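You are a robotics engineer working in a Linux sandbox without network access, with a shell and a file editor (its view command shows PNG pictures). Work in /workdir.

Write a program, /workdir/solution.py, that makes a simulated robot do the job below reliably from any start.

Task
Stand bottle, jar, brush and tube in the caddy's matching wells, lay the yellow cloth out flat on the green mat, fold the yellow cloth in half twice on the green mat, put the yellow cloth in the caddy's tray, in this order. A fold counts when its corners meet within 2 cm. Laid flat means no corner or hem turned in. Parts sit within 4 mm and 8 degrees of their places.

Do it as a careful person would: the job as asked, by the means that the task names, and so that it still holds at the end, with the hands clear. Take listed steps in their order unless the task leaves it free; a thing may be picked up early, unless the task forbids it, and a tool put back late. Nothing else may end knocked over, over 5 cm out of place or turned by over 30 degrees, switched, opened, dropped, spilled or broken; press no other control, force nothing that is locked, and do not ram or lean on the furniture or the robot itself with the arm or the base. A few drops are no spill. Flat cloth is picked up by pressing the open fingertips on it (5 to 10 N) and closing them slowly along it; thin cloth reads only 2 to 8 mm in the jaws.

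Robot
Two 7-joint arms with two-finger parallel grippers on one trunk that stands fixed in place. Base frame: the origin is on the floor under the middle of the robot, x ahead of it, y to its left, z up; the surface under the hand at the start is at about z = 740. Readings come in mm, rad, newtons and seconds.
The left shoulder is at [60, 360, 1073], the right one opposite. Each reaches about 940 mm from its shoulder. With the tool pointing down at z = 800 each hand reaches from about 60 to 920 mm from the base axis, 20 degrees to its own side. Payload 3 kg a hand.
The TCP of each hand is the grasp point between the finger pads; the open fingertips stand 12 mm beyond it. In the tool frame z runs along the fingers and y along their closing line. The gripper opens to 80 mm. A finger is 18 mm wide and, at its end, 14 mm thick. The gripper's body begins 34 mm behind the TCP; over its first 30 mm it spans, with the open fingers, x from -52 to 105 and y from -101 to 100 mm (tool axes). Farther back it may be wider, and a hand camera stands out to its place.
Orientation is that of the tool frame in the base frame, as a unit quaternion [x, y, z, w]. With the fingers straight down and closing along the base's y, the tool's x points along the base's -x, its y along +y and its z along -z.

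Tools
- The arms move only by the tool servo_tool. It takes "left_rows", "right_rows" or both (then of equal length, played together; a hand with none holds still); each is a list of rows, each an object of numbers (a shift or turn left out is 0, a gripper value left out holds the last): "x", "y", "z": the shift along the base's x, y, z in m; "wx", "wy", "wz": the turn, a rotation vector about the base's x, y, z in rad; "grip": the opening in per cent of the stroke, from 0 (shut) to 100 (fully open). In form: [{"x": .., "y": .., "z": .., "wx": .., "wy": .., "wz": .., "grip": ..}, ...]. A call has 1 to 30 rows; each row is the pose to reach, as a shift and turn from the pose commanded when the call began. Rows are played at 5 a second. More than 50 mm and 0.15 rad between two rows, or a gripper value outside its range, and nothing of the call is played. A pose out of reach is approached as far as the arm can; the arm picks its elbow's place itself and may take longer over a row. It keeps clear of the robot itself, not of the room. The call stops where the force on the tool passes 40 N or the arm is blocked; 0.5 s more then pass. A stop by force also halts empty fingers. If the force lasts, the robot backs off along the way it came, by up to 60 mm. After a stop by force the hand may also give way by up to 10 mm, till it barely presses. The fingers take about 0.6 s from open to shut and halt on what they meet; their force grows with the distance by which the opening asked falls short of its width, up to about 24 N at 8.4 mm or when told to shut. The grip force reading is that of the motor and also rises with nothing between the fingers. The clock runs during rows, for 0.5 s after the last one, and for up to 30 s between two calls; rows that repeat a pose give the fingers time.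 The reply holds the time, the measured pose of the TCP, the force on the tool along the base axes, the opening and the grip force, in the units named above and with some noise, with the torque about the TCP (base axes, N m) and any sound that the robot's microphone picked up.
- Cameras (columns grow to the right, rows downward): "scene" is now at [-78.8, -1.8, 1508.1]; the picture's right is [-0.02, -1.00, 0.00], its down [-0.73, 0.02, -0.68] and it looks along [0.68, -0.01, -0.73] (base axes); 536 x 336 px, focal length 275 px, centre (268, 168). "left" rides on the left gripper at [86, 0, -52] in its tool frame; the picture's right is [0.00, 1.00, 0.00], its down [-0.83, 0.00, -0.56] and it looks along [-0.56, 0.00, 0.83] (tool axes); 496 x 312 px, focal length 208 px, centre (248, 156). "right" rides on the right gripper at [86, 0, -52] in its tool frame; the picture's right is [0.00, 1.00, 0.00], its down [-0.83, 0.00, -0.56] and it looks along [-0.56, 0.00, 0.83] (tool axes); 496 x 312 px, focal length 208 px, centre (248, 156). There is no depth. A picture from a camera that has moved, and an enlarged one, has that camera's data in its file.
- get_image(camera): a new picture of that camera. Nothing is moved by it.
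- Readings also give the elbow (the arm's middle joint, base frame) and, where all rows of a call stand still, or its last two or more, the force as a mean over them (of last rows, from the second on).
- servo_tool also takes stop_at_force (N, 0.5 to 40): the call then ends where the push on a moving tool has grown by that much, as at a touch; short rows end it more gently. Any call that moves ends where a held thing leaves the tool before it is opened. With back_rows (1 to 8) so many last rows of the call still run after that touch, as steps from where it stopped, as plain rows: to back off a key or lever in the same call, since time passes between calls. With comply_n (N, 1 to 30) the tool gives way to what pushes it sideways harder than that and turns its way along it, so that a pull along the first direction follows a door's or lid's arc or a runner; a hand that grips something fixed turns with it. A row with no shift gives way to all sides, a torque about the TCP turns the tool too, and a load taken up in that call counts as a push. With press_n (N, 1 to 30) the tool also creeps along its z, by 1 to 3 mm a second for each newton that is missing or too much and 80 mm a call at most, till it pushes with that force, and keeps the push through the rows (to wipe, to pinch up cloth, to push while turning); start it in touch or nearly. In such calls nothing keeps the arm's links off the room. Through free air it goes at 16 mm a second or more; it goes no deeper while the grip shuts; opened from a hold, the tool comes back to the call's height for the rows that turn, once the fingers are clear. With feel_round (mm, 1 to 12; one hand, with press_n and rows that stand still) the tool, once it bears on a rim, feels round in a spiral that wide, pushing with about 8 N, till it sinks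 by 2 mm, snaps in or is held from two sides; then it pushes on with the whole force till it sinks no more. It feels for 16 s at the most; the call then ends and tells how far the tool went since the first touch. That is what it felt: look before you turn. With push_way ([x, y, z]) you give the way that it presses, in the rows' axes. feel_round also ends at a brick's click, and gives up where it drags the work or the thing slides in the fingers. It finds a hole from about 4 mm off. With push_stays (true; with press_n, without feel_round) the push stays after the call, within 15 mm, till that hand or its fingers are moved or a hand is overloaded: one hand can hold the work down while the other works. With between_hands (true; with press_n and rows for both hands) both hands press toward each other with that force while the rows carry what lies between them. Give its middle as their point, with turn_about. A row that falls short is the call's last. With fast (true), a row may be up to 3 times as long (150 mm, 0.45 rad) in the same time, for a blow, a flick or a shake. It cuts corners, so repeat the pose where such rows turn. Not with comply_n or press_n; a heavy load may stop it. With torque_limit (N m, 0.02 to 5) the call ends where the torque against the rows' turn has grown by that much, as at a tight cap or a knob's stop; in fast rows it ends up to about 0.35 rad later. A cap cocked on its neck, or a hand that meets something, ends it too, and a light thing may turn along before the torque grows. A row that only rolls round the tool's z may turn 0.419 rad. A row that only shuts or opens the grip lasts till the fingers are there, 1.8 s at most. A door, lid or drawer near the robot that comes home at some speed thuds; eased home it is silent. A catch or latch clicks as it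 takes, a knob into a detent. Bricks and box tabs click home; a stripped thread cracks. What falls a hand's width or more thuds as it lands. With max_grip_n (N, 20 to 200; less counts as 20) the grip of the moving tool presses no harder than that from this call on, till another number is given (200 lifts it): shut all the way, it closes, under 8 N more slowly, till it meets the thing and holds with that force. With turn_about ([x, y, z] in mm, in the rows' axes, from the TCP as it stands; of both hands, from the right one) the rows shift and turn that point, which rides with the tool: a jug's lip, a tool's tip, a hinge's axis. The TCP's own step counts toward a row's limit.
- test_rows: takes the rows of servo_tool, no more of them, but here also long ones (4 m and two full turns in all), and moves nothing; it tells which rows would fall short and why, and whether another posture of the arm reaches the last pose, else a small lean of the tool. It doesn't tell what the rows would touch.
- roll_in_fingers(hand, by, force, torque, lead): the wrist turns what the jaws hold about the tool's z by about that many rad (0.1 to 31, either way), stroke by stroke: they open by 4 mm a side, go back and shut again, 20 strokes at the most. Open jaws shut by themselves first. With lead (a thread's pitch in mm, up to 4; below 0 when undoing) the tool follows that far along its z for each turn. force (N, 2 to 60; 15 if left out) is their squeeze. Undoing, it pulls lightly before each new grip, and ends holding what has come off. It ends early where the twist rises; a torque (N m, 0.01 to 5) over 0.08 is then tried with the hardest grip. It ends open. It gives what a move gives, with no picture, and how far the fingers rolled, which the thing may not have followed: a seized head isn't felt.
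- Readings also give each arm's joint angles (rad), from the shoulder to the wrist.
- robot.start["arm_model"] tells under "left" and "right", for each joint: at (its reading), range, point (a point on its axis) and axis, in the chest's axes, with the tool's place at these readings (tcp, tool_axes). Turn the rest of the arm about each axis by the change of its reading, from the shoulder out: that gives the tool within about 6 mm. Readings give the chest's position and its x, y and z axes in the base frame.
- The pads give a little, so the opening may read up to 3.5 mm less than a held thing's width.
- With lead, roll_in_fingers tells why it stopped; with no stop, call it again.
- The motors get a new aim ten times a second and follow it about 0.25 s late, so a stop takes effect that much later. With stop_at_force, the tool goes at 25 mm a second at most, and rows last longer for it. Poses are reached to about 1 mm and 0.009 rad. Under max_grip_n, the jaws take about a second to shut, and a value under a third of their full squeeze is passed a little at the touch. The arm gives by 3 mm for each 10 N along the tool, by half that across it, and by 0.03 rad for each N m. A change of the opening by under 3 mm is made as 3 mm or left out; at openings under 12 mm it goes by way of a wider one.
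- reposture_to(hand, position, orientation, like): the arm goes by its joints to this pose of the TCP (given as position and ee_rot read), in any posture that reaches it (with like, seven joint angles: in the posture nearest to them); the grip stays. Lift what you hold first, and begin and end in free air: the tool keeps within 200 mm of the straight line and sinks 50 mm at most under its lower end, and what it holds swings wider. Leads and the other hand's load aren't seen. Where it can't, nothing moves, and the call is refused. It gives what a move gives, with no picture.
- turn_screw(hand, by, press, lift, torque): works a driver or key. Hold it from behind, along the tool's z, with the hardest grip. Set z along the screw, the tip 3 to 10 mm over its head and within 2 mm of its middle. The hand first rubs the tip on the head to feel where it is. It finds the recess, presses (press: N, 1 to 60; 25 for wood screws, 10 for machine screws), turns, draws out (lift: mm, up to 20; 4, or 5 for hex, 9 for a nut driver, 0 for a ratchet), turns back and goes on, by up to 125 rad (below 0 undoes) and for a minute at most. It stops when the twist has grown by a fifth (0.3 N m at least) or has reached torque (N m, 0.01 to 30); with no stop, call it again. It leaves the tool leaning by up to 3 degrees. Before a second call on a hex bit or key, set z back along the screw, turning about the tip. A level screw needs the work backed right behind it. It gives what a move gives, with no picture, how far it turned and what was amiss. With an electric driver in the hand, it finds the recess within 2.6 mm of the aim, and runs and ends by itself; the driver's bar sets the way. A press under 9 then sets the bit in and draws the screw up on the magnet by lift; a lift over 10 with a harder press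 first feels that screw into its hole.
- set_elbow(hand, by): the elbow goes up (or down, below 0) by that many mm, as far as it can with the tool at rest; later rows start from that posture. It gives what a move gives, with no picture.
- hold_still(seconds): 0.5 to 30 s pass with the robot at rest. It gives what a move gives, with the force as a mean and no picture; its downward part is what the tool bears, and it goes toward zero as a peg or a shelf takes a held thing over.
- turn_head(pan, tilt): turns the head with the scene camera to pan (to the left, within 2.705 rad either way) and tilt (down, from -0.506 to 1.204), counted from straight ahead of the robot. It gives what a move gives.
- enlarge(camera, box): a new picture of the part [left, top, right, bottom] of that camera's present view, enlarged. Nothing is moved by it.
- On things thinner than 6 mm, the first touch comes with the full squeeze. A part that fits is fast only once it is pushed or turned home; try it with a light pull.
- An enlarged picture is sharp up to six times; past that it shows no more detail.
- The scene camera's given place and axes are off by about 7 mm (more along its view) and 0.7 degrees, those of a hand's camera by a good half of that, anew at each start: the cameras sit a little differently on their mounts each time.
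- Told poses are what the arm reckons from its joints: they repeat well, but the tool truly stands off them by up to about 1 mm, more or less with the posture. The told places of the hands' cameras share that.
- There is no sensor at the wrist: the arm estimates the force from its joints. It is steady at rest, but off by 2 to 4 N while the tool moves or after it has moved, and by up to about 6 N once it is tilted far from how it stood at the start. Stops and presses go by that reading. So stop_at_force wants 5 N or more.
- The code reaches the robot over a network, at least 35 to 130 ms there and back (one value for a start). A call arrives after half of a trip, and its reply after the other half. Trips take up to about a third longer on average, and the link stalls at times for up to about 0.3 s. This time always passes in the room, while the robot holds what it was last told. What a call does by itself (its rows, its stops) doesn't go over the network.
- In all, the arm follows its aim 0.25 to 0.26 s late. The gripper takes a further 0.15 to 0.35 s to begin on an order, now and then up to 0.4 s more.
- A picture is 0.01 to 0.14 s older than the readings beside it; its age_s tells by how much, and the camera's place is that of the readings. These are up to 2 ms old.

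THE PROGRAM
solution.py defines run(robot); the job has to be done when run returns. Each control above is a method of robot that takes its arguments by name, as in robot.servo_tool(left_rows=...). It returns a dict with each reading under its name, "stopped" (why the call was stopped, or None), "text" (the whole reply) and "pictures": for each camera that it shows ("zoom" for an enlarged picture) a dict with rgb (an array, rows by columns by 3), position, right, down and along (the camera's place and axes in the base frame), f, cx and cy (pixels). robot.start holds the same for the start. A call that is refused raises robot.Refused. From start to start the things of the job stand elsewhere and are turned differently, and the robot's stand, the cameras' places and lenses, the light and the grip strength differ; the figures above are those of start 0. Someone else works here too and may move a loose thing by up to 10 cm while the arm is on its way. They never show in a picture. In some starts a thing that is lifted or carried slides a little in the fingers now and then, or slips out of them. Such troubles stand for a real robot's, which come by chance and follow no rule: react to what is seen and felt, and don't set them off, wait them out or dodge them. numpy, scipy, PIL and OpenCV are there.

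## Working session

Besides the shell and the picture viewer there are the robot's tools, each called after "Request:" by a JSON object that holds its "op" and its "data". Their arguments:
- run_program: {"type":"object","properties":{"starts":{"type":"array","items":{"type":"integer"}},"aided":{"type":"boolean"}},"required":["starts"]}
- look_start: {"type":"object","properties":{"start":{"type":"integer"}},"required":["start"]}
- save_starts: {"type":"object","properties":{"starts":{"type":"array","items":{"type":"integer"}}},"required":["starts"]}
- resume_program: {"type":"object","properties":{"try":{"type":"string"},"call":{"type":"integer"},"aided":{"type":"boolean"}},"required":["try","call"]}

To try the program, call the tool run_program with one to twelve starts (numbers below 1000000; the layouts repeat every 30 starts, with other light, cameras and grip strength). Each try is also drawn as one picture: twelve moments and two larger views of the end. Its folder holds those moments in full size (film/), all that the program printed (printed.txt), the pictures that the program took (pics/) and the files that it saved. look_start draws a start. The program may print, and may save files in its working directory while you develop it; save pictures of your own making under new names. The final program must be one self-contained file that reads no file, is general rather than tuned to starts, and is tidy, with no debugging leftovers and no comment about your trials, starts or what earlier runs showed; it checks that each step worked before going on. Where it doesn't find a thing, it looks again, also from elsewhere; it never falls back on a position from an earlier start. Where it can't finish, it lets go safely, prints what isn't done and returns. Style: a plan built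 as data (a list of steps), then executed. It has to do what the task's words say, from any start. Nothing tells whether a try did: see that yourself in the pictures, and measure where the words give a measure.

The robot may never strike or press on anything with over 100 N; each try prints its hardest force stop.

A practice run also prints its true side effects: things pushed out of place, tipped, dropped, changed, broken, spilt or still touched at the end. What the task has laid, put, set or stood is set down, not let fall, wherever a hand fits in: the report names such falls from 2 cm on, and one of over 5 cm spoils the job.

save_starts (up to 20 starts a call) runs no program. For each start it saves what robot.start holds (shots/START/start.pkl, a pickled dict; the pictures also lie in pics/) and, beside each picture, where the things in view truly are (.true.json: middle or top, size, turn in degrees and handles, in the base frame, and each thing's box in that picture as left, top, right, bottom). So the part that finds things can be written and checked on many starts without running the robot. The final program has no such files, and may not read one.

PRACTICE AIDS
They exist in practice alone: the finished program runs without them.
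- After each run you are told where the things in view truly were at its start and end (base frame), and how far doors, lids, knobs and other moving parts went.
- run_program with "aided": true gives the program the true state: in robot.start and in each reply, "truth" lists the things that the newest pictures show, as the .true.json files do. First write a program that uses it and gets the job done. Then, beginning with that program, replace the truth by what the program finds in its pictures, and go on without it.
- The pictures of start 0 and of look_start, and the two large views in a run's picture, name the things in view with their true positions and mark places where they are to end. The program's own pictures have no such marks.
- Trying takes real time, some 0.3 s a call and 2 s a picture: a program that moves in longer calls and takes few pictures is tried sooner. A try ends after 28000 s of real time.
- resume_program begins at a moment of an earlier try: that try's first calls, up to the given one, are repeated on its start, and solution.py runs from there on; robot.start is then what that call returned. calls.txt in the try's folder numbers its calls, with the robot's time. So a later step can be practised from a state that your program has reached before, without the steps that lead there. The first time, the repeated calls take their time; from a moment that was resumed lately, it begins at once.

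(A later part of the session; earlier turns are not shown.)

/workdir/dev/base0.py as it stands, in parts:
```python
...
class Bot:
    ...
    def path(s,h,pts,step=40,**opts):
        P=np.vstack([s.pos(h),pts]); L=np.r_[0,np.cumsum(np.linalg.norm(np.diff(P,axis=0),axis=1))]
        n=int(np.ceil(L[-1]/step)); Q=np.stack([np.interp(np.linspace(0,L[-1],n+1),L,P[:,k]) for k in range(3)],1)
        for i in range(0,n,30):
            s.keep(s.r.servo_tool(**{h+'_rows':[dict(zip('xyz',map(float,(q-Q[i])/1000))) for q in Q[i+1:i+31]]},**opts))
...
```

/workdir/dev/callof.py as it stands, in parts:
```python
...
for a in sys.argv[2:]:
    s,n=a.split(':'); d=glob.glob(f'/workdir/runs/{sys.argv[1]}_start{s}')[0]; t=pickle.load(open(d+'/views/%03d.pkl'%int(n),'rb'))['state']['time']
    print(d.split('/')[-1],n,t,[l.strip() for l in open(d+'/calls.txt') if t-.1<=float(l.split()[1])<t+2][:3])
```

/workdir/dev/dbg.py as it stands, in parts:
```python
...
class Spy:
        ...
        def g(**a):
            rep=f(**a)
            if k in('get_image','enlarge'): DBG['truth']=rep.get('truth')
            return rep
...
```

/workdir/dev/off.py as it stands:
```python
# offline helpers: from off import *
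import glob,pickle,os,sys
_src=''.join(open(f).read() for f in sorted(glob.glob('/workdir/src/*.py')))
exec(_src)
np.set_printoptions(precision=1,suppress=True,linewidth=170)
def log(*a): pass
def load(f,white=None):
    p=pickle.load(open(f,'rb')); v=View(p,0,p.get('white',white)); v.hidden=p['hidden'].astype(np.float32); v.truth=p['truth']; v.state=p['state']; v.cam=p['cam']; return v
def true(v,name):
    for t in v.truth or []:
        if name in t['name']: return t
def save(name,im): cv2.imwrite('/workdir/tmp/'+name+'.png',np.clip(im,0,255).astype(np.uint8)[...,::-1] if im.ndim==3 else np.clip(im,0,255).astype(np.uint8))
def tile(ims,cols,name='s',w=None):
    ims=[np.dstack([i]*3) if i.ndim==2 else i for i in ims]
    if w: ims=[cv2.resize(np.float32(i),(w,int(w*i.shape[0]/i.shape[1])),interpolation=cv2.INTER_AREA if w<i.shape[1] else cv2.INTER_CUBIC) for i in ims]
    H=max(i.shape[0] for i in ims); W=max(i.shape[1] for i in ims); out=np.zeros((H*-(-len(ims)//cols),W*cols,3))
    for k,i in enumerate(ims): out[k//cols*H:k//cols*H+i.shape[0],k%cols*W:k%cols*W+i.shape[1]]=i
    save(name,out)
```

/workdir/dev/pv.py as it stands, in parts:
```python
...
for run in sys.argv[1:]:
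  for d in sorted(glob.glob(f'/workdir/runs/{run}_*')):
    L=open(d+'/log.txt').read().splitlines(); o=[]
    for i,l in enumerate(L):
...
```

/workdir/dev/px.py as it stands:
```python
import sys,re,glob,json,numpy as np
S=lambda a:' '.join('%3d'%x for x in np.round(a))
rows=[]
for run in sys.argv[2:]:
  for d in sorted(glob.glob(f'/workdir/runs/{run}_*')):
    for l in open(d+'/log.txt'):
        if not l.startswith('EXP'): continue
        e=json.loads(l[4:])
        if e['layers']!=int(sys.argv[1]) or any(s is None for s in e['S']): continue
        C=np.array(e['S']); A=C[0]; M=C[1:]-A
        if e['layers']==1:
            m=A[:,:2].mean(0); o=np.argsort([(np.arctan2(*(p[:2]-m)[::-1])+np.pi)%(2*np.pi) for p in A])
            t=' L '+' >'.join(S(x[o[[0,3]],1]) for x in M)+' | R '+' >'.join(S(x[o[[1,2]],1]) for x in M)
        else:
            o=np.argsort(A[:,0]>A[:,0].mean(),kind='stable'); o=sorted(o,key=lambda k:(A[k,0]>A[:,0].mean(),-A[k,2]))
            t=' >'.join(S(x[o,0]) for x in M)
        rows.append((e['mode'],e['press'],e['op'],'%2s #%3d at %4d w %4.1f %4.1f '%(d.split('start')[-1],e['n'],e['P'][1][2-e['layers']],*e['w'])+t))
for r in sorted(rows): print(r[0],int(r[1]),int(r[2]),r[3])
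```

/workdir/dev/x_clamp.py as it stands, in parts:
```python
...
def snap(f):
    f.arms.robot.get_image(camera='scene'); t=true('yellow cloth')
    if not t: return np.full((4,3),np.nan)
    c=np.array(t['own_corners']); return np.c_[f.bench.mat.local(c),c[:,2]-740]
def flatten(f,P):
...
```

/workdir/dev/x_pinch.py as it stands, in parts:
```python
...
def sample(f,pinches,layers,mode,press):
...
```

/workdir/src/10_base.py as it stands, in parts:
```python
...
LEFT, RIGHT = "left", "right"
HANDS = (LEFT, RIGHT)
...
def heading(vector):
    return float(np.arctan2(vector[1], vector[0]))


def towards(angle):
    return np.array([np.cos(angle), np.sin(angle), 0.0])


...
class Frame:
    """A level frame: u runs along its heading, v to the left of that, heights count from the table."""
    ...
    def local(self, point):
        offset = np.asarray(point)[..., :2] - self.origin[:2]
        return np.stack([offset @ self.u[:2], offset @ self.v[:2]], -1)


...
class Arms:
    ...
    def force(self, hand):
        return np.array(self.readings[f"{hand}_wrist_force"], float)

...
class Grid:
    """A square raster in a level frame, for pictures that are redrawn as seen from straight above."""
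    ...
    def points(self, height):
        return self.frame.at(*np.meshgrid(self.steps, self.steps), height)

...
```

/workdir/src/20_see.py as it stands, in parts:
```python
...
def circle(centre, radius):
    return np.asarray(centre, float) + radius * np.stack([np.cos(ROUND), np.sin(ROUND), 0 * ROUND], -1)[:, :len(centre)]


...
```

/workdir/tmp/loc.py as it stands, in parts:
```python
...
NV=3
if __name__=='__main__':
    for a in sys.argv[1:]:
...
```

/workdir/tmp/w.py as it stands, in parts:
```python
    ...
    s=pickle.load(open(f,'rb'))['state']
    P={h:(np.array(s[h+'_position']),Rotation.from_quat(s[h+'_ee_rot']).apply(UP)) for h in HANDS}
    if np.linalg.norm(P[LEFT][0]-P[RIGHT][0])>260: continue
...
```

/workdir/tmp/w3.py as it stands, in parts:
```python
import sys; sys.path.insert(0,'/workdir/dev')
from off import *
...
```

View /workdir/tmp/s.png

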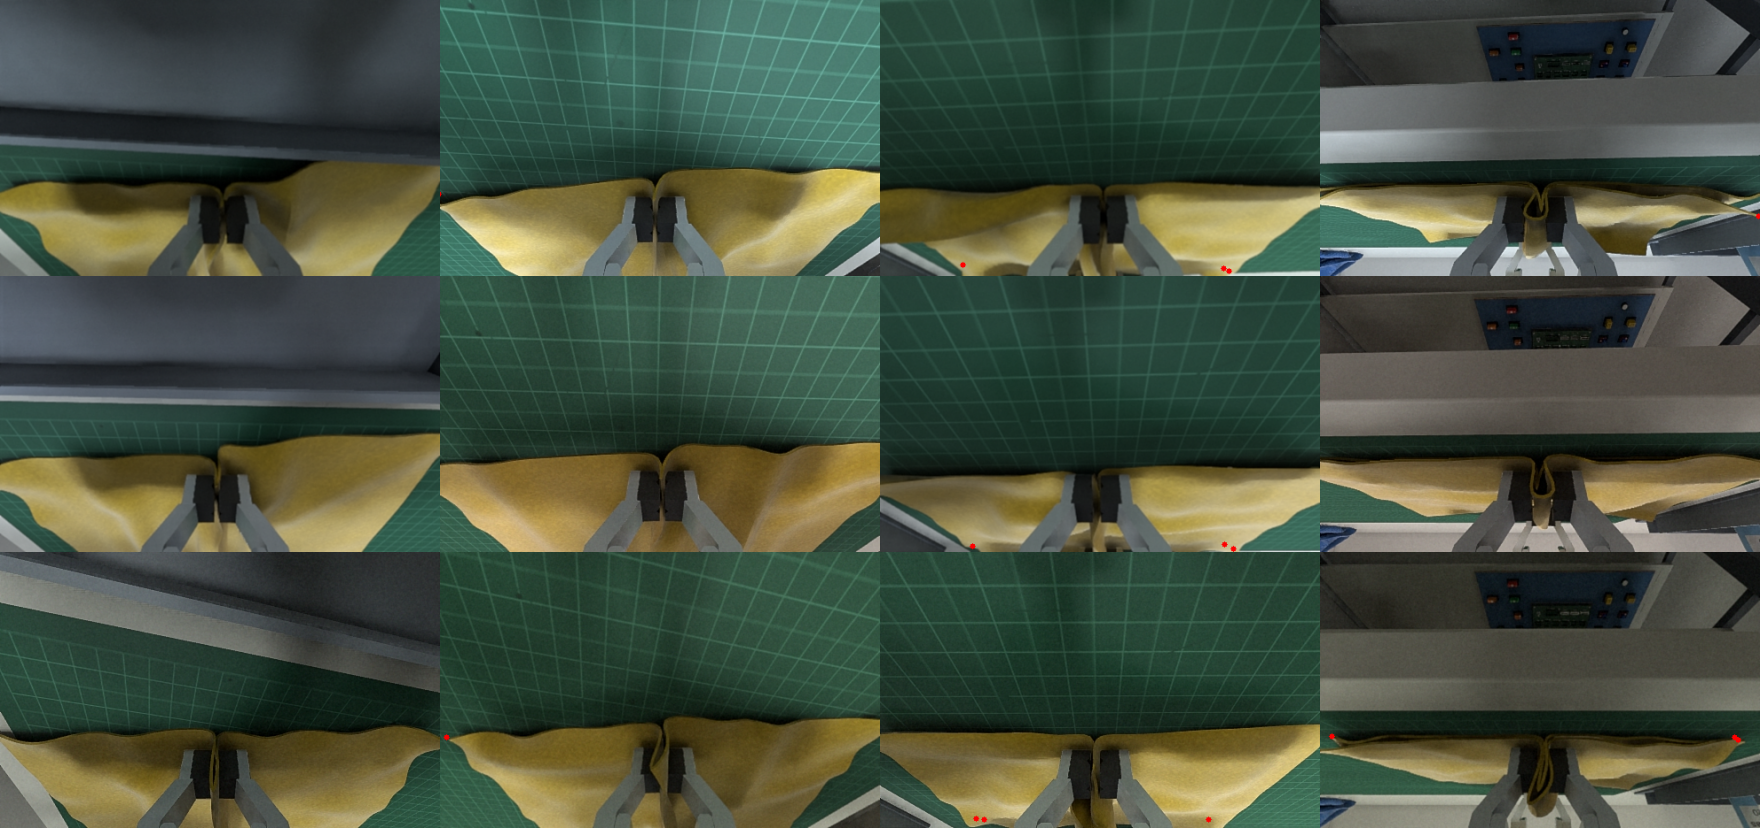

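```bash
cd /workdir; python dev/px.py 1 045 | cut -c1-130; python dev/px.py 2 045 | cut -c1-130
```

```text
grad 5 50 13 # 39 at  -20 w  2.4  2.4  L   2  -5 > 11 -15 >  8 -28 | R   8  -6 > 19 -14 > 20 -15
grad 5 62 17 # 73 at  -18 w  2.8  2.4  L   7  -8 > 23 -23 > 23 -27 | R  11  -6 > 27 -22 > 32 -27
grad 10 38  2 # 38 at -116 w  2.0  2.3  L  12   0 > 15  -2 >  8  -7 | R  12  -2 > 16  -4 > 17  -9
grad 10 62  4 # 31 at  -89 w  2.7  2.9  L   8  -8 > 20 -30 > 24 -32 | R  11  -6 > 32 -21 > 50 -20
grad 16 38  1 # 79 at  -94 w  2.6  2.4  L   8  -9 > 13 -14 > 14 -16 | R  14  -6 > 18 -13 > 24 -17
grad 16 50  7 # 33 at  -89 w  9.0  2.8  L  10  -6 > 19 -15 > 20 -17 | R  11  -5 > 21 -10 > 27 -11
grad 16 50  8 # 55 at  -97 w  2.6  2.7  L   6  -9 > 18 -19 > 22 -22 | R  16   3 > 25  -2 > 31  -7
once 5 38 17 # 67 at  -98 w  2.4  2.4  L  10 -17 | R  20 -11
once 5 50  1 # 42 at  -18 w  3.4  2.4  L  14 -30 | R  12  -6
once 5 50  4 # 37 at  -11 w  3.6  2.5  L  18 -23 | R  17 -14
once 5 62  2 # 44 at  -42 w  2.9  2.0  L  25 -25 | R  17 -11
once 10 50  3 # 51 at -102 w 11.4  2.6  L  18 -16 | R  19 -15
once 16 38  3 # 57 at  -20 w  2.6  1.9  L  16 -18 | R  16 -10
once 16 38 13 # 33 at  -90 w  2.2  2.4  L  19 -22 | R  17 -13
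once 16 62  8 # 61 at   -9 w  3.2  9.5  L  30 -29 | R   2 -22
once 16 62  9 # 53 at  -99 w  2.7  2.5  L  37 -26 | R  27 -23
rise 5 50  5 # 41 at  -15 w  2.3  0.0  L  -2  -8 >  4 -21 > -4 -26 | R  10   8 > 20  18 > 19  18
rise 5 62  9 # 59 at  -25 w  2.5  3.1  L  -3  -4 > 20 -20 > 16 -40 | R   6  -5 > 21 -21 > 22 -20
rise 10 38  1 # 36 at  -97 w  2.2  2.4  L  12  -1 > 16  -4 > 13 -18 | R  11   1 > 14   1 > 18   5
rise 10 38  5 # 35 at  -84 w  2.3  2.3  L   7  -8 > 11 -13 >  6 -26 | R  11  -8 > 15 -13 > 36 -31
rise 10 38 24 # 39 at  -91 w  2.5  2.3  L   8  -9 > 13 -13 > 15 -15 | R  10   0 > 14   0 > 32   1
rise 10 62  7 # 39 at  -21 w  2.8  2.4  L   7  -5 > 23 -18 > 23 -32 | R  10   0 > 29 -11 > 24 -11
rise 10 62 24 # 45 at  -24 w  3.4  2.7  L   6  -8 > 22 -24 > 24 -27 | R   8  -2 > 25  -7 > 28  -5
rise 16 50  1 # 85 at  -40 w  2.4  2.4  L   7  -8 > 11 -14 >  8 -18 | R   9   0 > 19  -6 > 16  -6
grad 5 60  7 # 48 at -154 w  3.1  3.9   5   6  -6  -7 > 20  20 -20 -18 > 30  23 -23 -18
grad 5 60 17 # 86 at -204 w  9.4  5.2   6   5  -8  -8 > 18  14 -25 -25 > 24  18 -28 -28
grad 5 70 24 # 56 at -253 w  3.4  4.3   6   6  -5  -4 > 24  28 -23 -23 > 25  26 -27 -27
grad 5 79 17 # 84 at -248 w  4.5  4.5  11  10  -9  -9 > 35  33 -34 -34 > 36  30 -38 -37
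grad 10 70  7 # 50 at -242 w  3.4  3.6   6  11  -8  -8 > 25  32 -30 -29 > 25  26 -44 -41
grad 10 70 13 # 52 at -213 w  3.1  4.6   7   6  -7  -7 > 29  28 -28 -28 > 30  28 -30 -30
grad 10 79  9 # 72 at -205 w  4.0  4.4   9   8  -1  -2 > 36  23 -25 -26 > 52  18 -28 -29
grad 16 60  4 # 50 at -208 w  3.8  6.3  10   8  -8 -11 > 25  24 -20 -25 > 27  28 -23 -31
grad 16 60 13 # 48 at -169 w  3.8  9.8  11  11  -8  -8 > 26  25 -22 -22 > 25  25 -22 -20
grad 16 79  1 # 98 at -202 w  4.4  4.2   7   9  -6  -6 > 32  33 -28 -30 > 37  40 -32 -33
grad 16 79  4 # 48 at -252 w  2.7  6.9  10  11  -8  -8 > 34  31 -32 -32 > 36  34 -32 -32
grad 16 79  7 # 52 at -198 w  3.6  4.9   9  11  -8  -9 > 41  35 -33 -32 > 36  35 -38 -38
once 5 60  2 # 57 at -209 w  3.8  3.5  25  25 -13 -16
once 5 60  3 # 66 at -162 w  3.4  3.8  28  28 -29 -18
once 5 79  1 # 94 at -158 w  4.0  4.2  37  35 -38 -40
once 10 60 24 # 58 at -209 w  3.4  3.8  25  12 -14 -15
once 10 70  1 # 55 at -210 w 10.0  4.2  33  34 -37 -32
once 10 70 13 # 50 at -257 w  4.3  3.8  29  31 -42 -42
once 10 79  2 # 53 at -165 w  3.5  3.8  30  30 -30 -30
once 10 79  4 # 46 at -164 w 12.0  4.2  40  35 -38 -35
once 16 79  2 # 55 at -253 w  3.5  7.5  38  42 -35 -34
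once 16 79 17 # 82 at -160 w  4.5  5.9  37  36 -34 -34
rise 5 60  3 # 68 at -250 w  3.4  7.7   8   9  -4  -4 > 17  15 -19 -19 > 18  16 -25 -24
rise 5 70  3 # 70 at -206 w  5.8  5.0   5   4  -7  -7 > 26  22 -28 -27 > 26  22 -32 -30
rise 5 70  9 # 70 at -249 w  3.8  3.6  10  11  -9  -8 > 25  26 -30 -30 > 27  20 -31 -31
rise 10 60 24 # 54 at -165 w  3.4  4.1   8   8  -9 -11 > 23  24 -23 -25 > 46  19 -28 -31
rise 10 70  1 # 53 at -254 w  4.0  4.0  11  13  -6  -6 > 26  20 -26 -26 > 27  21 -27 -27
rise 10 70  9 # 68 at -161 w  3.6  4.2  11  11  -8  -7 > 31  30 -28 -27 > 31  30 -30 -30
rise 16 60  1 # 51 at -166 w  3.6 11.8  10  10 -11 -10 > 23  23 -23 -22 > 23  23 -23 -22
rise 16 79  1 # 96 at -246 w  4.2  4.0  11  10  -8  -7 > 33  35 -30 -29 > 31  37 -33 -33
```

```bash
cd /workdir; cat > dev/pm.py <<'E'
import sys,json; sys.path.insert(0,'/workdir/dev')
from off import *
def samples(layers,runs=('045',)):
  for run in runs:
    for d in sorted(glob.glob(f'/workdir/runs/{run}_*')):
        for l in open(d+'/log.txt'):
            if not l.startswith('EXP'): continue
            e=json.loads(l[4:])
            if e['layers']!=layers or any(s is None for s in e['S']): continue
            V={h:load(d+'/views/%03d.pkl'%n) for h,n in zip(HANDS,(e['n']-1,e['n']))}
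            st=V[RIGHT].state; P={h:np.array(st[h+'_position']) for h in HANDS}
            t=true(V[RIGHT],'yellow cloth') or true(V[LEFT],'yellow cloth')
            if t: yield d.split('start')[-1],e,V,P,np.array(t['own_corners'])
if __name__=='__main__':
    ims=[]
    for s,e,V,P,tc in samples(int(sys.argv[1])):
        if sys.argv[1]=='2' and abs(e['P'][1][0]+160)>12: continue
        if sys.argv[1]=='1' and e['P'][1][1]<-60: continue
        fr=Frame((P[LEFT]+P[RIGHT])/2,heading(P[RIGHT]-P[LEFT])); g=Grid(fr,170,1.0); pts=g.points(2.0)
        for h in HANDS:
            im=np.ascontiguousarray(V[h].sample(V[h].rgb,pts)[::-1].astype(np.uint8))
            for p in tc:
                u,v=fr.local(p); cv2.circle(im,(int(u+170),int(170-v)),2,(255,0,0),-1); cv2.putText(im,'%d'%(p[2]-740),(int(u+174),int(170-v)),0,.35,(255,0,255),1)
            cv2.putText(im,f"{s} #{e['n']} {h[0]}",(4,170),0,.45,(255,0,255),1); ims.append(im)
    tile(ims[:int(sys.argv[2])],4 if int(sys.argv[2])<13 else 6,w=300 if int(sys.argv[2])>12 else 340)
E
python dev/pm.py 2 18
```

```text
(no output)
```

View /workdir/tmp/s.png

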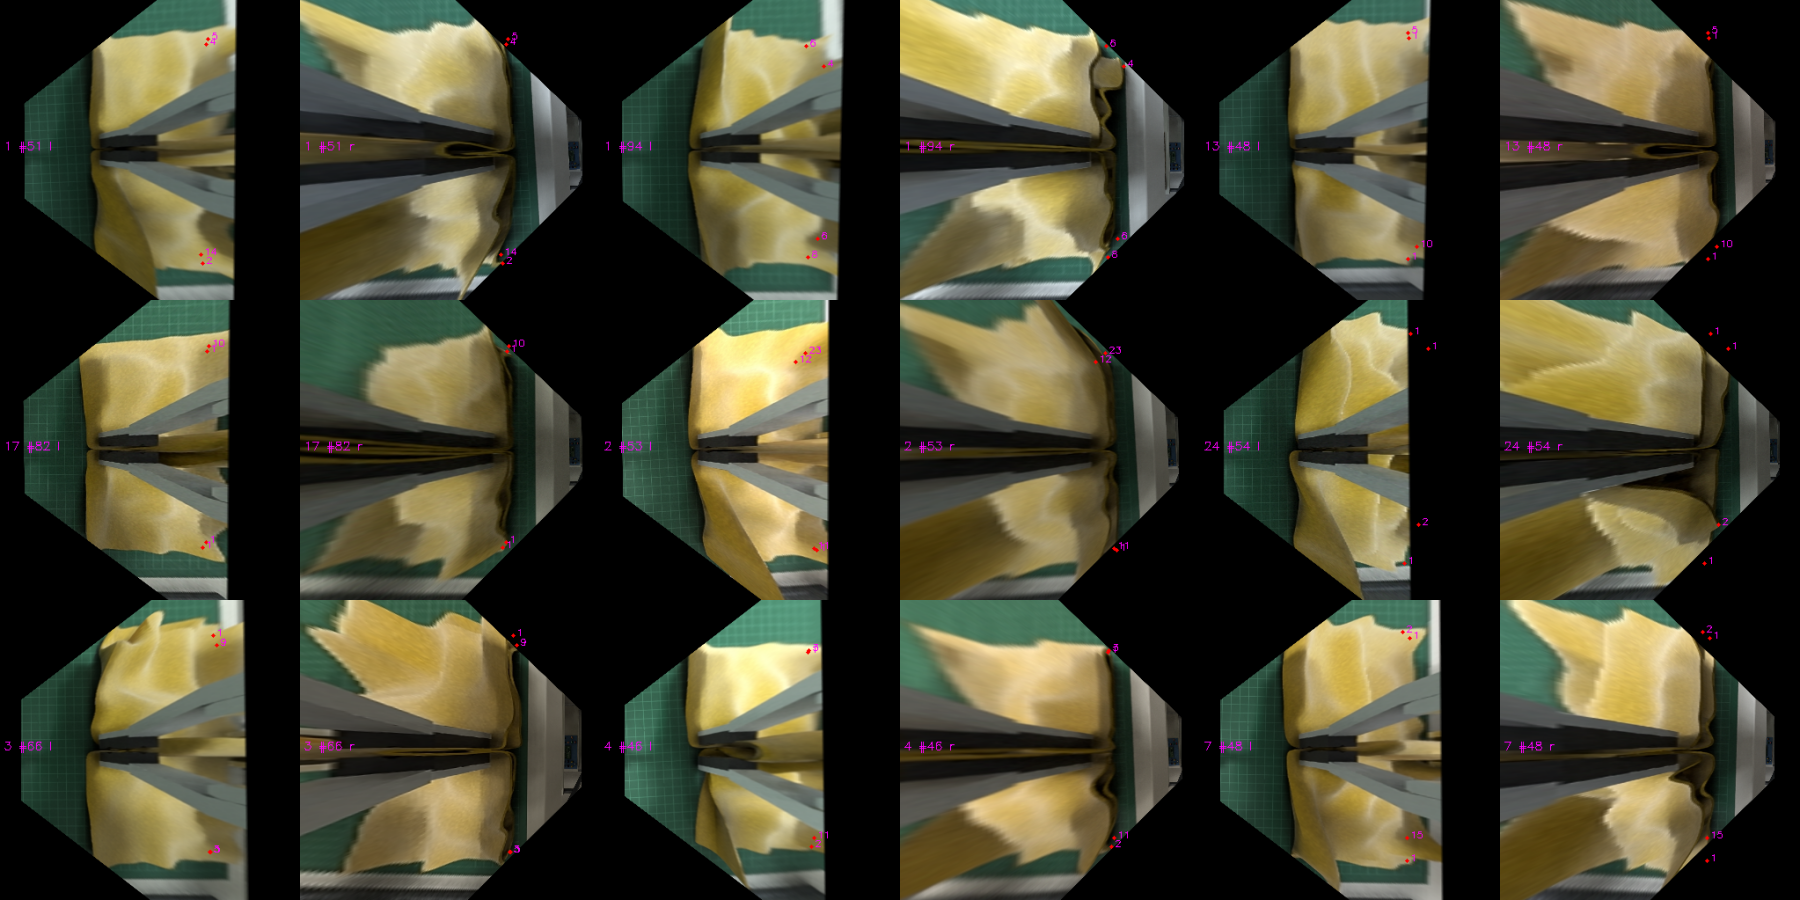

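```bash
cd /workdir; python - <<'E'
import sys; sys.path.insert(0,'/workdir/dev')
from pm import *
for s,e,V,P,tc in samples(1):
    st=V[RIGHT].state; o=[]
    C=np.array(e['S']); A=C[0]; M=C[1:]-A
    m=A[:,:2].mean(0); k=np.argsort([(np.arctan2(*(p[:2]-m)[::-1])+np.pi)%(2*np.pi) for p in A])
    for h,ix in zip(HANDS,([0,3],[1,2])):
        R=Rotation.from_quat(st[h+'_ee_rot']); y=R.apply([0,1,0]); v=towards(np.pi/4)
        o.append('%s roll(far up) %5.1f mrad lean %.2f dpos %s F%s T%s mv %s'%(h[0],1000*y[2]*np.sign(y@v),e['lean'][HANDS.index(h)],'', np.round(st[h+'_wrist_force']),np.round(st[h+'_torque'],2),np.round(M[-1][k[ix],1]).astype(int)))
    print(s.rjust(2),e['mode'],int(e['press']),int(e['op']),' | '.join(o))
E
grep -n "press_n" runs/044_start24/trace.txt | tail -22 | head -12 | cut -c1-220
```

```text
 1 rise 10 38 l roll(far up)  -1.5 mrad lean 0.00 dpos  F[-1.  1.  0.] T[-0.1 -0.2 -0.1] mv [ 13 -18] | r roll(far up)   2.6 mrad lean 0.00 dpos  F[1. 0. 2.] T[0.  0.2 0. ] mv [18  5]
 1 once 5 50 l roll(far up)   3.7 mrad lean 0.00 dpos  F[ 2.  0. -1.] T[ 0.   0.2 -0.2] mv [ 14 -30] | r roll(far up)  -0.0 mrad lean 0.00 dpos  F[ 0. -0.  0.] T[ 0.1  0.1 -0. ] mv [12 -6]
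 1 grad 16 38 l roll(far up)  -7.1 mrad lean 0.00 dpos  F[2. 0. 6.] T[-0. -0. -0.] mv [ 14 -16] | r roll(far up)   7.5 mrad lean 0.00 dpos  F[ 2. -0.  8.] T[0.1 0.1 0. ] mv [ 24 -17]
 1 rise 16 50 l roll(far up)   1.4 mrad lean 0.00 dpos  F[ 2.  0. -2.] T[-0.1  0.1 -0.1] mv [  8 -18] | r roll(far up)   9.7 mrad lean 0.00 dpos  F[ 2. -1.  1.] T[0.2 0.1 0.1] mv [16 -6]
13 once 16 38 l roll(far up)  -1.9 mrad lean 0.00 dpos  F[ 2. -2.  7.] T[ 0.1 -0.1  0. ] mv [ 19 -22] | r roll(far up)  -0.4 mrad lean 0.00 dpos  F[0. 3. 6.] T[-0.2  0.   0.1] mv [ 17 -13]
13 grad 5 50 l roll(far up)   0.4 mrad lean 0.00 dpos  F[-2.  0. -1.] T[-0.1 -0.2 -0. ] mv [  8 -28] | r roll(far up)   1.5 mrad lean 0.00 dpos  F[ 0.  2. -1.] T[-0.   0.2 -0.2] mv [ 20 -15]
17 once 5 38 l roll(far up)  -1.3 mrad lean 0.00 dpos  F[-0. -2. -0.] T[-0.  -0.1  0. ] mv [ 10 -17] | r roll(far up)  -0.6 mrad lean 0.00 dpos  F[-0.  0. -1.] T[-0.  0. -0.] mv [ 20 -11]
17 grad 5 62 l roll(far up)   6.3 mrad lean 0.00 dpos  F[-1. -0.  0.] T[-0.2 -0.1 -0. ] mv [ 23 -27] | r roll(far up)  -2.3 mrad lean 0.00 dpos  F[-1.  0. -0.] T[-0.  -0.1  0.2] mv [ 32 -27]
 2 grad 10 38 l roll(far up)   0.9 mrad lean 0.00 dpos  F[-1. -0.  1.] T[ 0.3 -0.1  0.1] mv [ 8 -7] | r roll(far up)   1.8 mrad lean 0.00 dpos  F[-0.  0.  3.] T[ 0.1 -0.   0.1] mv [17 -9]
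 2 once 5 62 l roll(far up)  -0.9 mrad lean 0.00 dpos  F[-0.  2.  1.] T[-0.4  0.  -0.1] mv [ 25 -25] | r roll(far up)   3.5 mrad lean 0.00 dpos  F[-1.  0. -0.] T[ 0.1 -0.1  0.1] mv [ 17 -11]
24 rise 10 38 l roll(far up)   1.5 mrad lean 0.00 dpos  F[ 0.  2. -0.] T[-0.1 -0.1  0. ] mv [ 15 -15] | r roll(far up)   2.3 mrad lean 0.00 dpos  F[-1. -1.  1.] T[ 0.3 -0.2  0. ] mv [32  1]
24 rise 10 62 l roll(far up)   0.7 mrad lean 0.00 dpos  F[ 1. -1. -0.] T[ 0.2  0.1 -0.1] mv [ 24 -27] | r roll(far up)  -3.3 mrad lean 0.00 dpos  F[-2. -1.  1.] T[ 0.2 -0.4  0.1] mv [28 -5]
 3 once 10 50 l roll(far up)  -0.2 mrad lean 0.00 dpos  F[ 3. -0.  2.] T[-0.1  0.3  0.1] mv [ 18 -16] | r roll(far up)   0.2 mrad lean 0.00 dpos  F[ 0. -1.  0.] T[ 0.1 -0.  -0.1] mv [ 19 -15]
 3 once 16 38 l roll(far up)   3.7 mrad lean 0.00 dpos  F[1. 0. 6.] T[-0.1  0.2 -0. ] mv [ 16 -18] | r roll(far up)   5.1 mrad lean 0.00 dpos  F[ 3. -2.  8.] T[0.1 0.2 0. ] mv [ 16 -10]
 4 grad 10 62 l roll(far up)   3.0 mrad lean 0.00 dpos  F[ 0. -1.  0.] T[-0.1  0.1  0. ] mv [ 24 -32] | r roll(far up)   4.5 mrad lean 0.00 dpos  F[ 1. -1.  1.] T[-0.1 -0.1  0.1] mv [ 50 -20]
 4 once 5 50 l roll(far up)  -2.1 mrad lean 0.00 dpos  F[-1. -0. -0.] T[-0.   0.2 -0.1] mv [ 18 -23] | r roll(far up)  -4.4 mrad lean 0.00 dpos  F[ 0. -0.  1.] T[-0.  -0.  -0.2] mv [ 17 -14]
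 5 rise 10 38 l roll(far up)   3.3 mrad lean 0.00 dpos  F[-2.  1.  1.] T[ 0.1 -0.1  0.1] mv [  6 -26] | r roll(far up)  -1.1 mrad lean 0.00 dpos  F[0. 2. 1.] T[-0.2 -0.   0. ] mv [ 36 -31]
 5 rise 5 50 l roll(far up)  -6.3 mrad lean 0.00 dpos  F[-1.  1.  1.] T[ 0.1 -0.1  0. ] mv [ -4 -26] | r roll(far up)   0.7 mrad lean 0.00 dpos  F[0. 0. 0.] T[-0.1  0.  -0.1] mv [19 18]
 7 grad 16 50 l roll(far up)   1.8 mrad lean 0.00 dpos  F[ 1. -2.  4.] T[-0.   0.1 -0.3] mv [ 20 -17] | r roll(far up)   4.1 mrad lean 0.00 dpos  F[-1.  1.  8.] T[ 0.1 -0.3  0. ] mv [ 27 -11]
 7 rise 10 62 l roll(far up)   1.6 mrad lean 0.00 dpos  F[ 0. -2. -2.] T[-0.  -0.1 -0.3] mv [ 23 -32] | r roll(far up)  -1.5 mrad lean 0.00 dpos  F[-2.  1.  3.] T[ 0.2 -0.1 -0.1] mv [ 24 -11]
 8 grad 16 50 l roll(far up)  -0.3 mrad lean 0.00 dpos  F[-2. -1.  4.] T[ 0.3 -0.3  0.1] mv [ 22 -22] | r roll(far up)   8.1 mrad lean 0.00 dpos  F[-0. -1.  6.] T[ 0.1 -0.2  0. ] mv [31 -7]
 8 once 16 62 l roll(far up)  -1.7 mrad lean 0.00 dpos  F[-1. -1.  5.] T[ 0.3 -0.3  0.1] mv [ 30 -29] | r roll(far up)   5.2 mrad lean 0.00 dpos  F[0. 0. 8.] T[ 0.  -0.2  0.1] mv [  2 -22]
 9 once 16 62 l roll(far up)   0.8 mrad lean 0.00 dpos  F[ 0. -2.  5.] T[-0.1 -0.1 -0.2] mv [ 37 -26] | r roll(far up)  -0.0 mrad lean 0.00 dpos  F[-1.  1.  9.] T[0.1 0.3 0.2] mv [ 27 -23]
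 9 rise 5 62 l roll(far up)  -0.8 mrad lean 0.00 dpos  F[-0. -1. -1.] T[-0.   0.1 -0.1] mv [ 16 -40] | r roll(far up)  -1.1 mrad lean 0.00 dpos  F[-1. -1.  0.] T[ 0.1 -0.   0.1] mv [ 22 -20]
264:648.2 2 {'press_n': 10.0, 'max_grip_n': 20} r [626.8, -204.6, 755.2] F[-3.5, 1.4, 9.6] w2.5 g24.0 
272:664.6 6 {'press_n': 6.0} l [501.4, -36.2, 756.0] F[1.7, 2.1, 7.6] w2.3 g25.8 r [661.0, -191.2, 755.4] F[-2.2, 0.1, 7.0] w2.3 g23.8 
273:666.8 8 {'press_n': 6.0} l [482.0, -40.7, 756.1] F[3.3, 0.3, 4.6] w43.7 g0.0 r [657.1, -212.6, 755.2] F[0.3, 2.8, 6.7] w47.0 g0.0 
280:688.1 6 {'press_n': 6.0} l [607.9, 21.1, 758.2] F[2.4, 1.5, 3.4] w43.9 g0.1 r [741.7, -105.8, 755.8] F[-1.6, -0.4, 5.4] w0.0 g20.3 
286:699.6 6 {'press_n': 6.0} r [716.3, -82.3, 755.5] F[-1.5, 0.5, 1.2] w43.9 g0.1 l [589.0, 40.8, 756.6] F[0.4, -0.4, 0.9] w0.0 g16.8 
292:713.3 6 {'press_n': 6.0} l [689.6, 94.4, 757.7] F[1.4, 0.4, 4.8] w43.7 g0.1 r [751.2, -74.7, 756.6] F[-0.7, -1.0, 6.2] w0.0 g16.9 
301:740.1 6 {'press_n': 10.0} l [668.3, 120.2, 755.8] F[-1.8, 1.9, 9.3] w39.8 g0.0 r [488.4, -40.8, 755.1] F[-1.8, -0.7, 11.0] w40.0 g0.5 
302:742.5 2 {'press_n': 10.0, 'max_grip_n': 20} l [667.6, 119.1, 755.6] F[-1.5, 0.5, 8.8] w2.0 g26.2 r [489.4, -40.4, 755.3] F[1.5, 1.2, 9.4] w2.5 g25.8 
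310:763.0 6 {'press_n': 6.0} l [498.8, -32.3, 755.6] F[1.0, 2.3, 5.5] w2.0 g26.7 r [663.8, -194.5, 755.4] F[-1.1, 1.3, 6.2] w2.5 g25.7 
311:765.2 8 {'press_n': 6.0} l [479.0, -36.5, 754.9] F[2.8, -0.3, 5.0] w43.9 g0.1 r [659.8, -213.5, 755.2] F[-1.3, 2.1, 6.3] w43.4 g0.1 
318:783.5 6 {'press_n': 10.0} l [568.2, 54.0, 754.4] F[-1.8, -0.1, 10.7] w50.0 g0.8 r [747.0, -130.2, 754.6] F[0.1, 1.6, 8.8] w49.9 g0.1 
319:786.1 2 {'press_n': 10.0, 'max_grip_n': 20} l [568.6, 54.0, 754.5] F[1.1, 0.9, 8.8] w2.5 g22.2 r [747.5, -130.0, 754.6] F[-1.9, -0.8, 9.3] w2.5 g24.7 
```

```bash
cd /workdir; python dev/lay.py 044 | cut -c1-700
```

```text
0: SPREAD !an_arm_fell_short_of_i [#42:276] SPREAD !a_tip_of_the_cloth_lie [#52:555 c_105 d_52] NEAR [#60:848 d_17] =FLAT@409
     =FOLD1@448
     UNTIDY !the_cloth_lies_out_of_ [#78:376] SPREAD !a_tip_of_the_cloth_lie [#89:190] SPREAD [#101:550 b^22 c^48 d^17] NEAR [#109:831 d^17] =FLAT@684
     =FOLD1@726
     =FOLD2@765
     =TRAY@819
     SPREAD !a_tip_of_the_cloth_lie [#156:196] SPREAD [#172:516 a_50 b_42 c_29 d^26]
1: SPREAD [#45:589 a^20 b_25 c_82 d^25] NEAR [#53:750 a_21 d^43] in !an_arm_fell_short_of_i [#55:750 a_21 d^43] NEAR [#61:764 a_27 d^35] in [#67:771 a_24 d_38] SIDE !the_cloth_lies_out_of_ [#71:770 a_24 d_37] NEAR !the_cloth_lies_out_of_ [#75:771 a_24 d_38] NEAR !the_cloth_lies_out_of_ [#77:771 a_24 d_37] SPREAD [#89:542 a_42 b^31 c_50 d_24] SPREAD [#101:599] NEAR [#107:753 a^26 d_65] in !an_arm_fell_short_of_i [#110:731 a^25 d^65] NEAR [#116:767 a^27 d_62] in !an_arm_fell_short_of_i [#119:739 a^32 d_67] NEAR [#125:750 a_36 d_72] in [#132:813 d^32] FLIP [#137:535] NEAR [#147:784 a_21 d^61]
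2: !the_bottle_met_the_rim !the_bottle_does_not_st !stopped_in_row_4_(left SPREAD [#53:493] NEAR [#59:745 a^17 d_63] in !an_arm_fell_short_of_i [#62:770 d_56] NEAR [#70:800 a^14 d_41] in !an_arm_fell_short_of_i [#73:802 d_41] NEAR [#81:787 a^18 d_54] in !an_arm_fell_short_of_i [#85:801 d_54] NEAR [#93:857 a^15] in [#99:840] =FLAT@706
     =FOLD1@748
     =FOLD2@792
     =TRAY@848
     SPREAD !a_tip_of_the_cloth_lie [#150:523] SPREAD [#162:639 a^51 c_138 d^37]
3: SPREAD [#45:680 b_17 c^89] NEAR [#51:771 d^44] in !an_arm_fell_short_of_i [#55:784 d^36] NEAR [#61:860] =FLAT@433
     =FOLD1@475
     UNTIDY !the_cloth_is_no_longer [#79:397] SPREAD [#97:612 a_38 b^34 c_70] NEAR [#103:828 a_38] in [#106:839 a_34] SIDE [#112:842 b_15] =FLAT@716
     =FOLD1@758
     UNTIDY !the_cloth_lies_out_of_ [#130:386] SPREAD [#149:322] SPREAD [#161:324]
4: SPREAD [#43:620 a_24 b_33 c_116] NEAR [#49:854] =FLAT@300
     =FOLD1@341
     UNTIDY !the_cloth_lies_out_of_ [#67:396] SPREAD !a_tip_of_the_cloth_lie [#82:680 b_59 c_25 d_41] SPREAD [#94:464] SPREAD [#108:569] NEAR [#116:837 c^14] =FLAT@685
     =FOLD1@723
     SPREAD [#158:419] SPREAD [#172:385] SPREAD **40N@1060.1 [#184:593 a^33 b_21 c_52 d^38]
5: SPREAD [#43:530] NEAR [#49:821 c_36] in !an_arm_fell_short_of_i [#53:839 c_36] NEAR [#59:841 c_35] in [#63:824 c_40] SIDE [#69:848 d_38] in [#74:820 d_35] FLIP [#81:546 a^28] NEAR [#91:830] in !an_arm_fell_short_of_i [#93:829] SPREAD [#105:515] NEAR [#113:771 c_41] in [#117:781 c_36] FLIP [#122:544 b^34] NEAR [#132:856] =FLAT@940
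     =FOLD1@980
     =FOLD2@1021
    
7: SPREAD [#43:646] NEAR [#49:743 b_14 c_39 d_27] in !an_arm_fell_short_of_i [#51:743 b_15 c_39 d_28] SPREAD [#63:455] NEAR [#71:819] in !an_arm_fell_short_of_i [#73:819] NEAR [#81:827] in !an_arm_fell_short_of_i [#83:826] NEAR [#91:832] =FLAT@643
     SPREAD [#119:665 b^18 c_112 d^29] NEAR [#127:804 a_15 d^43] in !an_arm_fell_short_of_i [#129:804 a_16 d^43] SPREAD [#142:352] SPREAD [#154:384]
8: SPREAD [#43:486] NEAR [#51:792 a^14 c_34] in !an_arm_fell_short_of_i [#53:792 a^14 c_34] NEAR [#61:805 c_37] in !an_arm_fell_short_of_i [#63:806 a^14 c_37] NEAR [#69:775 b_34 c_52] in !an_arm_fell_short_of_i [#71:776 b_33 c_52] NEAR [#79:739 b_16 c_59] in !an_arm_fell_short_of_i [#83:767 b^15 c_55] SPREAD [#95:603] SPREAD [#107:529] NEAR [#113:686 a^21 c^31 d^57] in !an_arm_fell_short_of_i [#115:686 a^21 c^31 d^57] NEAR [#121:686 a^18 b^18 c^43 d_67] in !an_arm_fell_short_of_i [#123:685 a^18 b^18 c^43 d_66] NEAR [#129:710 a^20 c^29 d^45] in **40N@966.3 !an_arm_fell_short_of_i [#133:711 a^22 c^33 d_43] NEAR [#139:677 a_22 c^42 d_48]
9: SPREAD [#43:517] SPREAD [#55:602 c_150 d_43] NEAR [#63:800 a^17] in [#70:809] FLIP [#75:548] NEAR [#85:827 d_47] in [#89:826 d_38] SIDE [#97:837] =FLAT@678
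     =FOLD1@719
     =FOLD2@761
     UNTIDY UNTIDY [#117:260] =TRAY@847
     SPREAD !a_tip_of_the_cloth_lie [#154:490 b^40 c^95 d^30] SPREAD [#166:472]
13: SPREAD [#45:567] NEAR [#51:811 a^18 c_58 d_14] in !an_arm_fell_short_of_i [#54:835 c_56] NEAR [#60:846 c_52] in [#62:845 c_51] SIDE [#70:847 d_23] in [#73:837 d_22] SIDE [#79:852] in [#82:853] =FLAT@591
     =FOLD1@637
     =FOLD2@682
     =TRAY@740
     SPREAD [#141:334] SPREAD [#153:486 b^59 c^74]
17: SPREAD [#43:576] NEAR [#49:829] in [#55:824] SIDE [#61:838 a^14] =FLAT@417
     =FOLD1@461
     =FOLD2@504
     =TRAY@557
     SPREAD [#117:605 b_38 c_107 d^45] NEAR [#127:751 a_22 c_68 d_67] in [#133:806 c_49] FLIP [#140:552] NEAR [#148:845] =FLAT@918
     =FOLD1@960
     UNTIDY !the_cloth_lies_out_of_ [#166:383]
24: SPREAD [#43:359] SPREAD [#56:538 b^72 c_110 d^51] SPREAD [#72:677 b_16 c_47 d^16] NEAR [#78:844 c_52] in [#81:830 c_48] FLIP [#86:578] NEAR [#96:819 c^38] in [#101:815] SIDE [#107:857 c^18] =FLAT@774
     =FOLD1@817
     SPREAD !a_tip_of_the_cloth_lie [#144:293] SPREAD !a_tip_of_the_cloth_lie [#149:203] SPREAD !a_tip_of_the_cloth_lie [#154:160]
```

```bash
cd /workdir; cat dev/x_clamp.py; grep -E "^(EXP|CL|STEP|  )" runs/046_start4/log.txt | cut -c1-200 | head -60
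```

```text
# how gently can the jaws hold a pleat?
def start_id(robot): return 0
def snap(f):
    f.arms.robot.get_image(camera='scene'); t=true('yellow cloth')
    if not t: return np.full((4,3),np.nan)
    c=np.array(t['own_corners']); return np.c_[f.bench.mat.local(c),c[:,2]-740]
def flatten(f,P):
    A=f.arms; A.play({h:[{}]*6 for h in P},press_n=6.)
    A.jaws({h:np.linspace(13,min(P[h].opening+10,80),10) for h in P},press_n=6.); A.shift(P,45*UP,step=15)
def run(robot):
    robot=prepare(robot); bench=Bench(robot); DBG['bench']=bench; f=Folding(bench); A=bench.arms
    bench.look_round(); bench.bodies={i:Body(i,bench.caddy.at(*i.well,FLOOR),UP) for i in ITEMS}
    for off,last in ((0,3.),(-85,2.),(-42,1.),(0,2.5),(-85,1.5)):
        f.survey(); crease,P=f.crease(LONG_CREASE,0); P=f.fitted_together({h:replace(p,point=p.point+off*crease.v,opening=56.) for h,p in P.items()})
        bench.travel({h:reaching(h,p.pose(60)) for h,p in P.items()},dict.fromkeys(P,56))
        S=snap(f); m=S[:,:2].mean(0); o=np.argsort([(np.arctan2(*(p[:2]-m)[::-1])+np.pi)%(2*np.pi) for p in S])[[0,3,1,2]]
        def show(tag): print(off,last,tag,[(A.width(h),A.squeeze(h)) for h in HANDS],(snap(f)-S)[o,1].round().tolist(),A.readings['stopped'] or '')
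        f._press(P,10.)
        A.jaws({h:np.linspace(52,last+9.6,10) for h in P},press_n=10.); show('a')
        for w in (last+6.4,last+3.2,last):
            A.jaws({h:[w,w] for h in P},press_n=10.); show(w)
        A.shift(P,40*UP,step=8,may_stop=True); show('up'); A.shift(P,-32*UP,step=8,may_stop=True)
        flatten(f,P); show('flat')
  TRUE survey #7 [[-282, 120, 7], [-268, -165, 7], [20, -157, 2], [6, 130, 1]] 0.96 12.0
  TRUE survey #9 [[-286, 88, 8], [-266, -157, 8], [21, -163, 3], [-1, 125, 1]] 0.91 17.0
  TRUE survey #11 [[-270, 92, 8], [-263, -162, 3], [28, -163, 1], [18, 102, 1]] 0.88 19.0
  TRUE survey #13 [[-265, 95, 8], [-260, -169, 4], [25, -173, 3], [21, 110, 1]] 0.93 16.0
  TRUE survey #15 [[-255, 104, 7], [-254, -181, 4], [35, -176, 2], [31, 104, 1]] 0.95 11.0
```

```bash
cd /workdir; python - <<'E'
import json,glob,numpy as np
for d in sorted(glob.glob('runs/045_*')):
    o=[]
    for l in open(d+'/log.txt'):
        if not l.startswith('EXP'): continue
        e=json.loads(l[4:])
        if e['layers']!=2 or e['S'][0] is None: continue
        A=np.array(e['S'][0])
        if not o: k=sorted(range(4),key=lambda k:(A[k,0]>A[:,0].mean(),-A[k,2]))
        B=A[k]; o.append('%s %s len %d w%s |'%((B[0]-B[1]).round().astype(int),(B[2]-B[3]).round().astype(int),B[2:,0].mean()-B[:2,0].mean(),e['w']))
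    print(d[9:],*o)
E
```

```text
start0
start1 [10  3 13] [ 7 -4  2] len 291 w[3.6, 11.8] | [ 9  1 10] [ 4 -5  2] len 289 w[4.0, 4.0] | [12  5  6] [ 3 -4  3] len 273 w[10.0, 4.2] | [291 -20  -4] [294  16  -6] len 20 w[4.0, 4.2] | [287 -23  -4] [286  12  -1] len 22 w[4.2, 4.0] | [274 -19  -4] [276  11  -1] len 21 w[4.4, 4.2] |
start13 [ 14 -12  11] [9 1 5] len 293 w[3.8, 9.8] | [13 -8 12] [5 1 5] len 291 w[4.3, 3.8] | [ 10 -10   5] [5 1 5] len 250 w[3.1, 4.6] |
start17 [ 4 -3  0] [ 6 -1 10] len 293 w[4.5, 5.9] | [ 7 -4  0] [ 6  0 10] len 292 w[4.5, 4.5] | [ 8 -4  0] [ 5 -1 10] len 256 w[9.4, 5.2] |
start2 [2 2 9] [  9 -12  11] len 279 w[3.5, 3.8] | [3 1 9] [  8 -12  12] len 278 w[3.5, 7.5] | [0 1 7] [  9 -11  12] len 242 w[3.8, 3.5] |
start24 [17 -7  6] [14 24  1] len 292 w[3.4, 4.1] | [ 38 -16   6] [16 23  0] len 275 w[3.4, 4.3] | [ 44 -15   2] [16 22  0] len 253 w[3.4, 3.8] |
start3 [ 0 -1  2] [-1 -1  2] len 292 w[3.4, 3.8] | [-4 -2  1] [-13  -7   7] len 282 w[3.4, 7.7] | [-8  1  1] [-13  -6   7] len 265 w[5.8, 5.0] |
start4 [ 6 -3 11] [ 5 -1  1] len 291 w[12.0, 4.2] | [ 8 -3 10] [ 2 -1  2] len 289 w[2.7, 6.9] | [13 -3  8] [ 2 -1  2] len 263 w[3.8, 6.3] |
start5
start7 [19  2 12] [11 11  2] len 291 w[3.1, 3.9] | [23  0 13] [6 7 2] len 287 w[3.4, 3.6] | [21 -3 12] [4 4 2] len 253 w[3.6, 4.9] |
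start8
start9 [  4 -14   5] [ 2 -4  4] len 292 w[3.6, 4.2] | [  6 -13   4] [ 1 -3  3] len 288 w[3.8, 3.6] | [  6 -22   5] [ 1 -3  4] len 272 w[4.0, 4.4] |
```

```bash
cd /workdir; python - <<'E'
import json,glob,numpy as np
rows=[]
for d in sorted(glob.glob('runs/045_*')):
    for l in open(d+'/log.txt'):
        if not l.startswith('EXP'): continue
        e=json.loads(l[4:])
        if e['layers']!=2 or any(s is None for s in e['S']): continue
        C=np.array(e['S']); A=C[0]; k=sorted(range(4),key=lambda k:(A[k,0]>A[:,0].mean(),-A[k,2])); M=(C[-1]-A)[k]
        if np.ptp(A[:,0])<200 or np.ptp(A[k[:2],0])>60: continue
        rows.append((e['op'],e['mode'],e['press'],d[14:],round(e['P'][1][0]),e['w'],M[:,0].round().astype(int),M[:,1].round().astype(int),round(M[:2,0].mean()+M[2:,0].mean()),round(M[:2,1].mean()-M[2:,1].mean())))
for r in sorted(rows,key=lambda r:r[:3]): print(*r)
E
```

```text
60.0 grad 5.0 17 -204 [9.4, 5.2] [ 24  18 -28 -28] [ -1  -1 -18 -17] -7 17
60.0 grad 5.0 7 -154 [3.1, 3.9] [ 30  23 -23 -18] [ 1  2 -6 -3] 6 6
60.0 grad 16.0 13 -169 [3.8, 9.8] [ 25  25 -22 -20] [3 2 4 4] 4 -2
60.0 grad 16.0 4 -208 [3.8, 6.3] [ 27  28 -23 -31] [  4   1  -6 -10] 0 11
60.0 once 5.0 2 -209 [3.8, 3.5] [ 25  25 -13 -16] [-11 -12  11  10] 10 -22
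60.0 once 5.0 3 -163 [3.4, 3.8] [ 28  28 -29 -18] [-1 -1 -8 -4] 5 5
60.0 once 10.0 24 -209 [3.4, 3.8] [ 25  12 -14 -15] [-2 -2 -3 -4] 4 1
60.0 rise 5.0 3 -251 [3.4, 7.7] [ 18  16 -25 -24] [ 2  2 -6 -6] -7 8
60.0 rise 10.0 24 -165 [3.4, 4.1] [ 46  19 -28 -31] [ -8   2 -20 -16] 3 15
60.0 rise 16.0 1 -166 [3.6, 11.8] [ 23  23 -23 -22] [ 8 10  6  5] 0 4
70.0 grad 5.0 24 -253 [3.4, 4.3] [ 25  26 -27 -27] [ 4 -1  6  7] -1 -5
70.0 grad 10.0 13 -213 [3.1, 4.6] [ 30  28 -30 -30] [ -6 -11  -3  -3] -2 -5
70.0 grad 10.0 7 -242 [3.4, 3.6] [ 25  26 -44 -41] [  0   3 -16 -11] -17 15
70.0 once 10.0 1 -210 [10.0, 4.2] [ 33  34 -37 -32] [-8 -8 -6 -3] -1 -4
70.0 once 10.0 13 -257 [4.3, 3.8] [ 29  31 -42 -42] [ 2  2 -7 -9] -12 10
70.0 rise 5.0 3 -207 [5.8, 5.0] [ 26  22 -32 -30] [ 2  1 -4 -4] -7 5
70.0 rise 5.0 9 -250 [3.8, 3.6] [ 27  20 -31 -31] [ 1  7 -7 -8] -8 12
70.0 rise 10.0 1 -254 [4.0, 4.0] [ 27  21 -27 -27] [-1 -3  1  1] -3 -3
70.0 rise 10.0 9 -162 [3.6, 4.2] [ 31  30 -30 -30] [-6 -4 -2 -4] 0 -2
79.0 grad 5.0 17 -248 [4.5, 4.5] [ 36  30 -38 -37] [ 1  1 -5 -4] -4 6
79.0 grad 10.0 9 -206 [4.0, 4.4] [ 52  18 -28 -29] [-1 13  5  2] 7 2
79.0 grad 16.0 1 -203 [4.4, 4.2] [ 37  40 -32 -33] [-1  4 -2 -1] 6 3
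79.0 grad 16.0 4 -252 [2.7, 6.9] [ 36  34 -32 -32] [ 8  6 -6 -6] 3 13
79.0 grad 16.0 7 -198 [3.6, 4.9] [ 36  35 -38 -38] [ 6  1 -2 -1] -2 6
79.0 once 5.0 1 -159 [4.0, 4.2] [ 37  35 -38 -40] [ -4  -4 -12  -6] -3 5
79.0 once 10.0 2 -165 [3.5, 3.8] [ 30  30 -30 -30] [-3 -3  4  4] -1 -6
79.0 once 10.0 4 -164 [12.0, 4.2] [ 40  35 -38 -35] [-4 -4  3  3] 1 -7
79.0 once 16.0 17 -160 [4.5, 5.9] [ 37  36 -34 -34] [7 8 1 1] 3 6
79.0 once 16.0 2 -253 [3.5, 7.5] [ 38  42 -35 -34] [4 3 4 3] 6 0
79.0 rise 16.0 1 -247 [4.2, 4.0] [ 31  37 -33 -33] [-1  6  9  8] 1 -7
```

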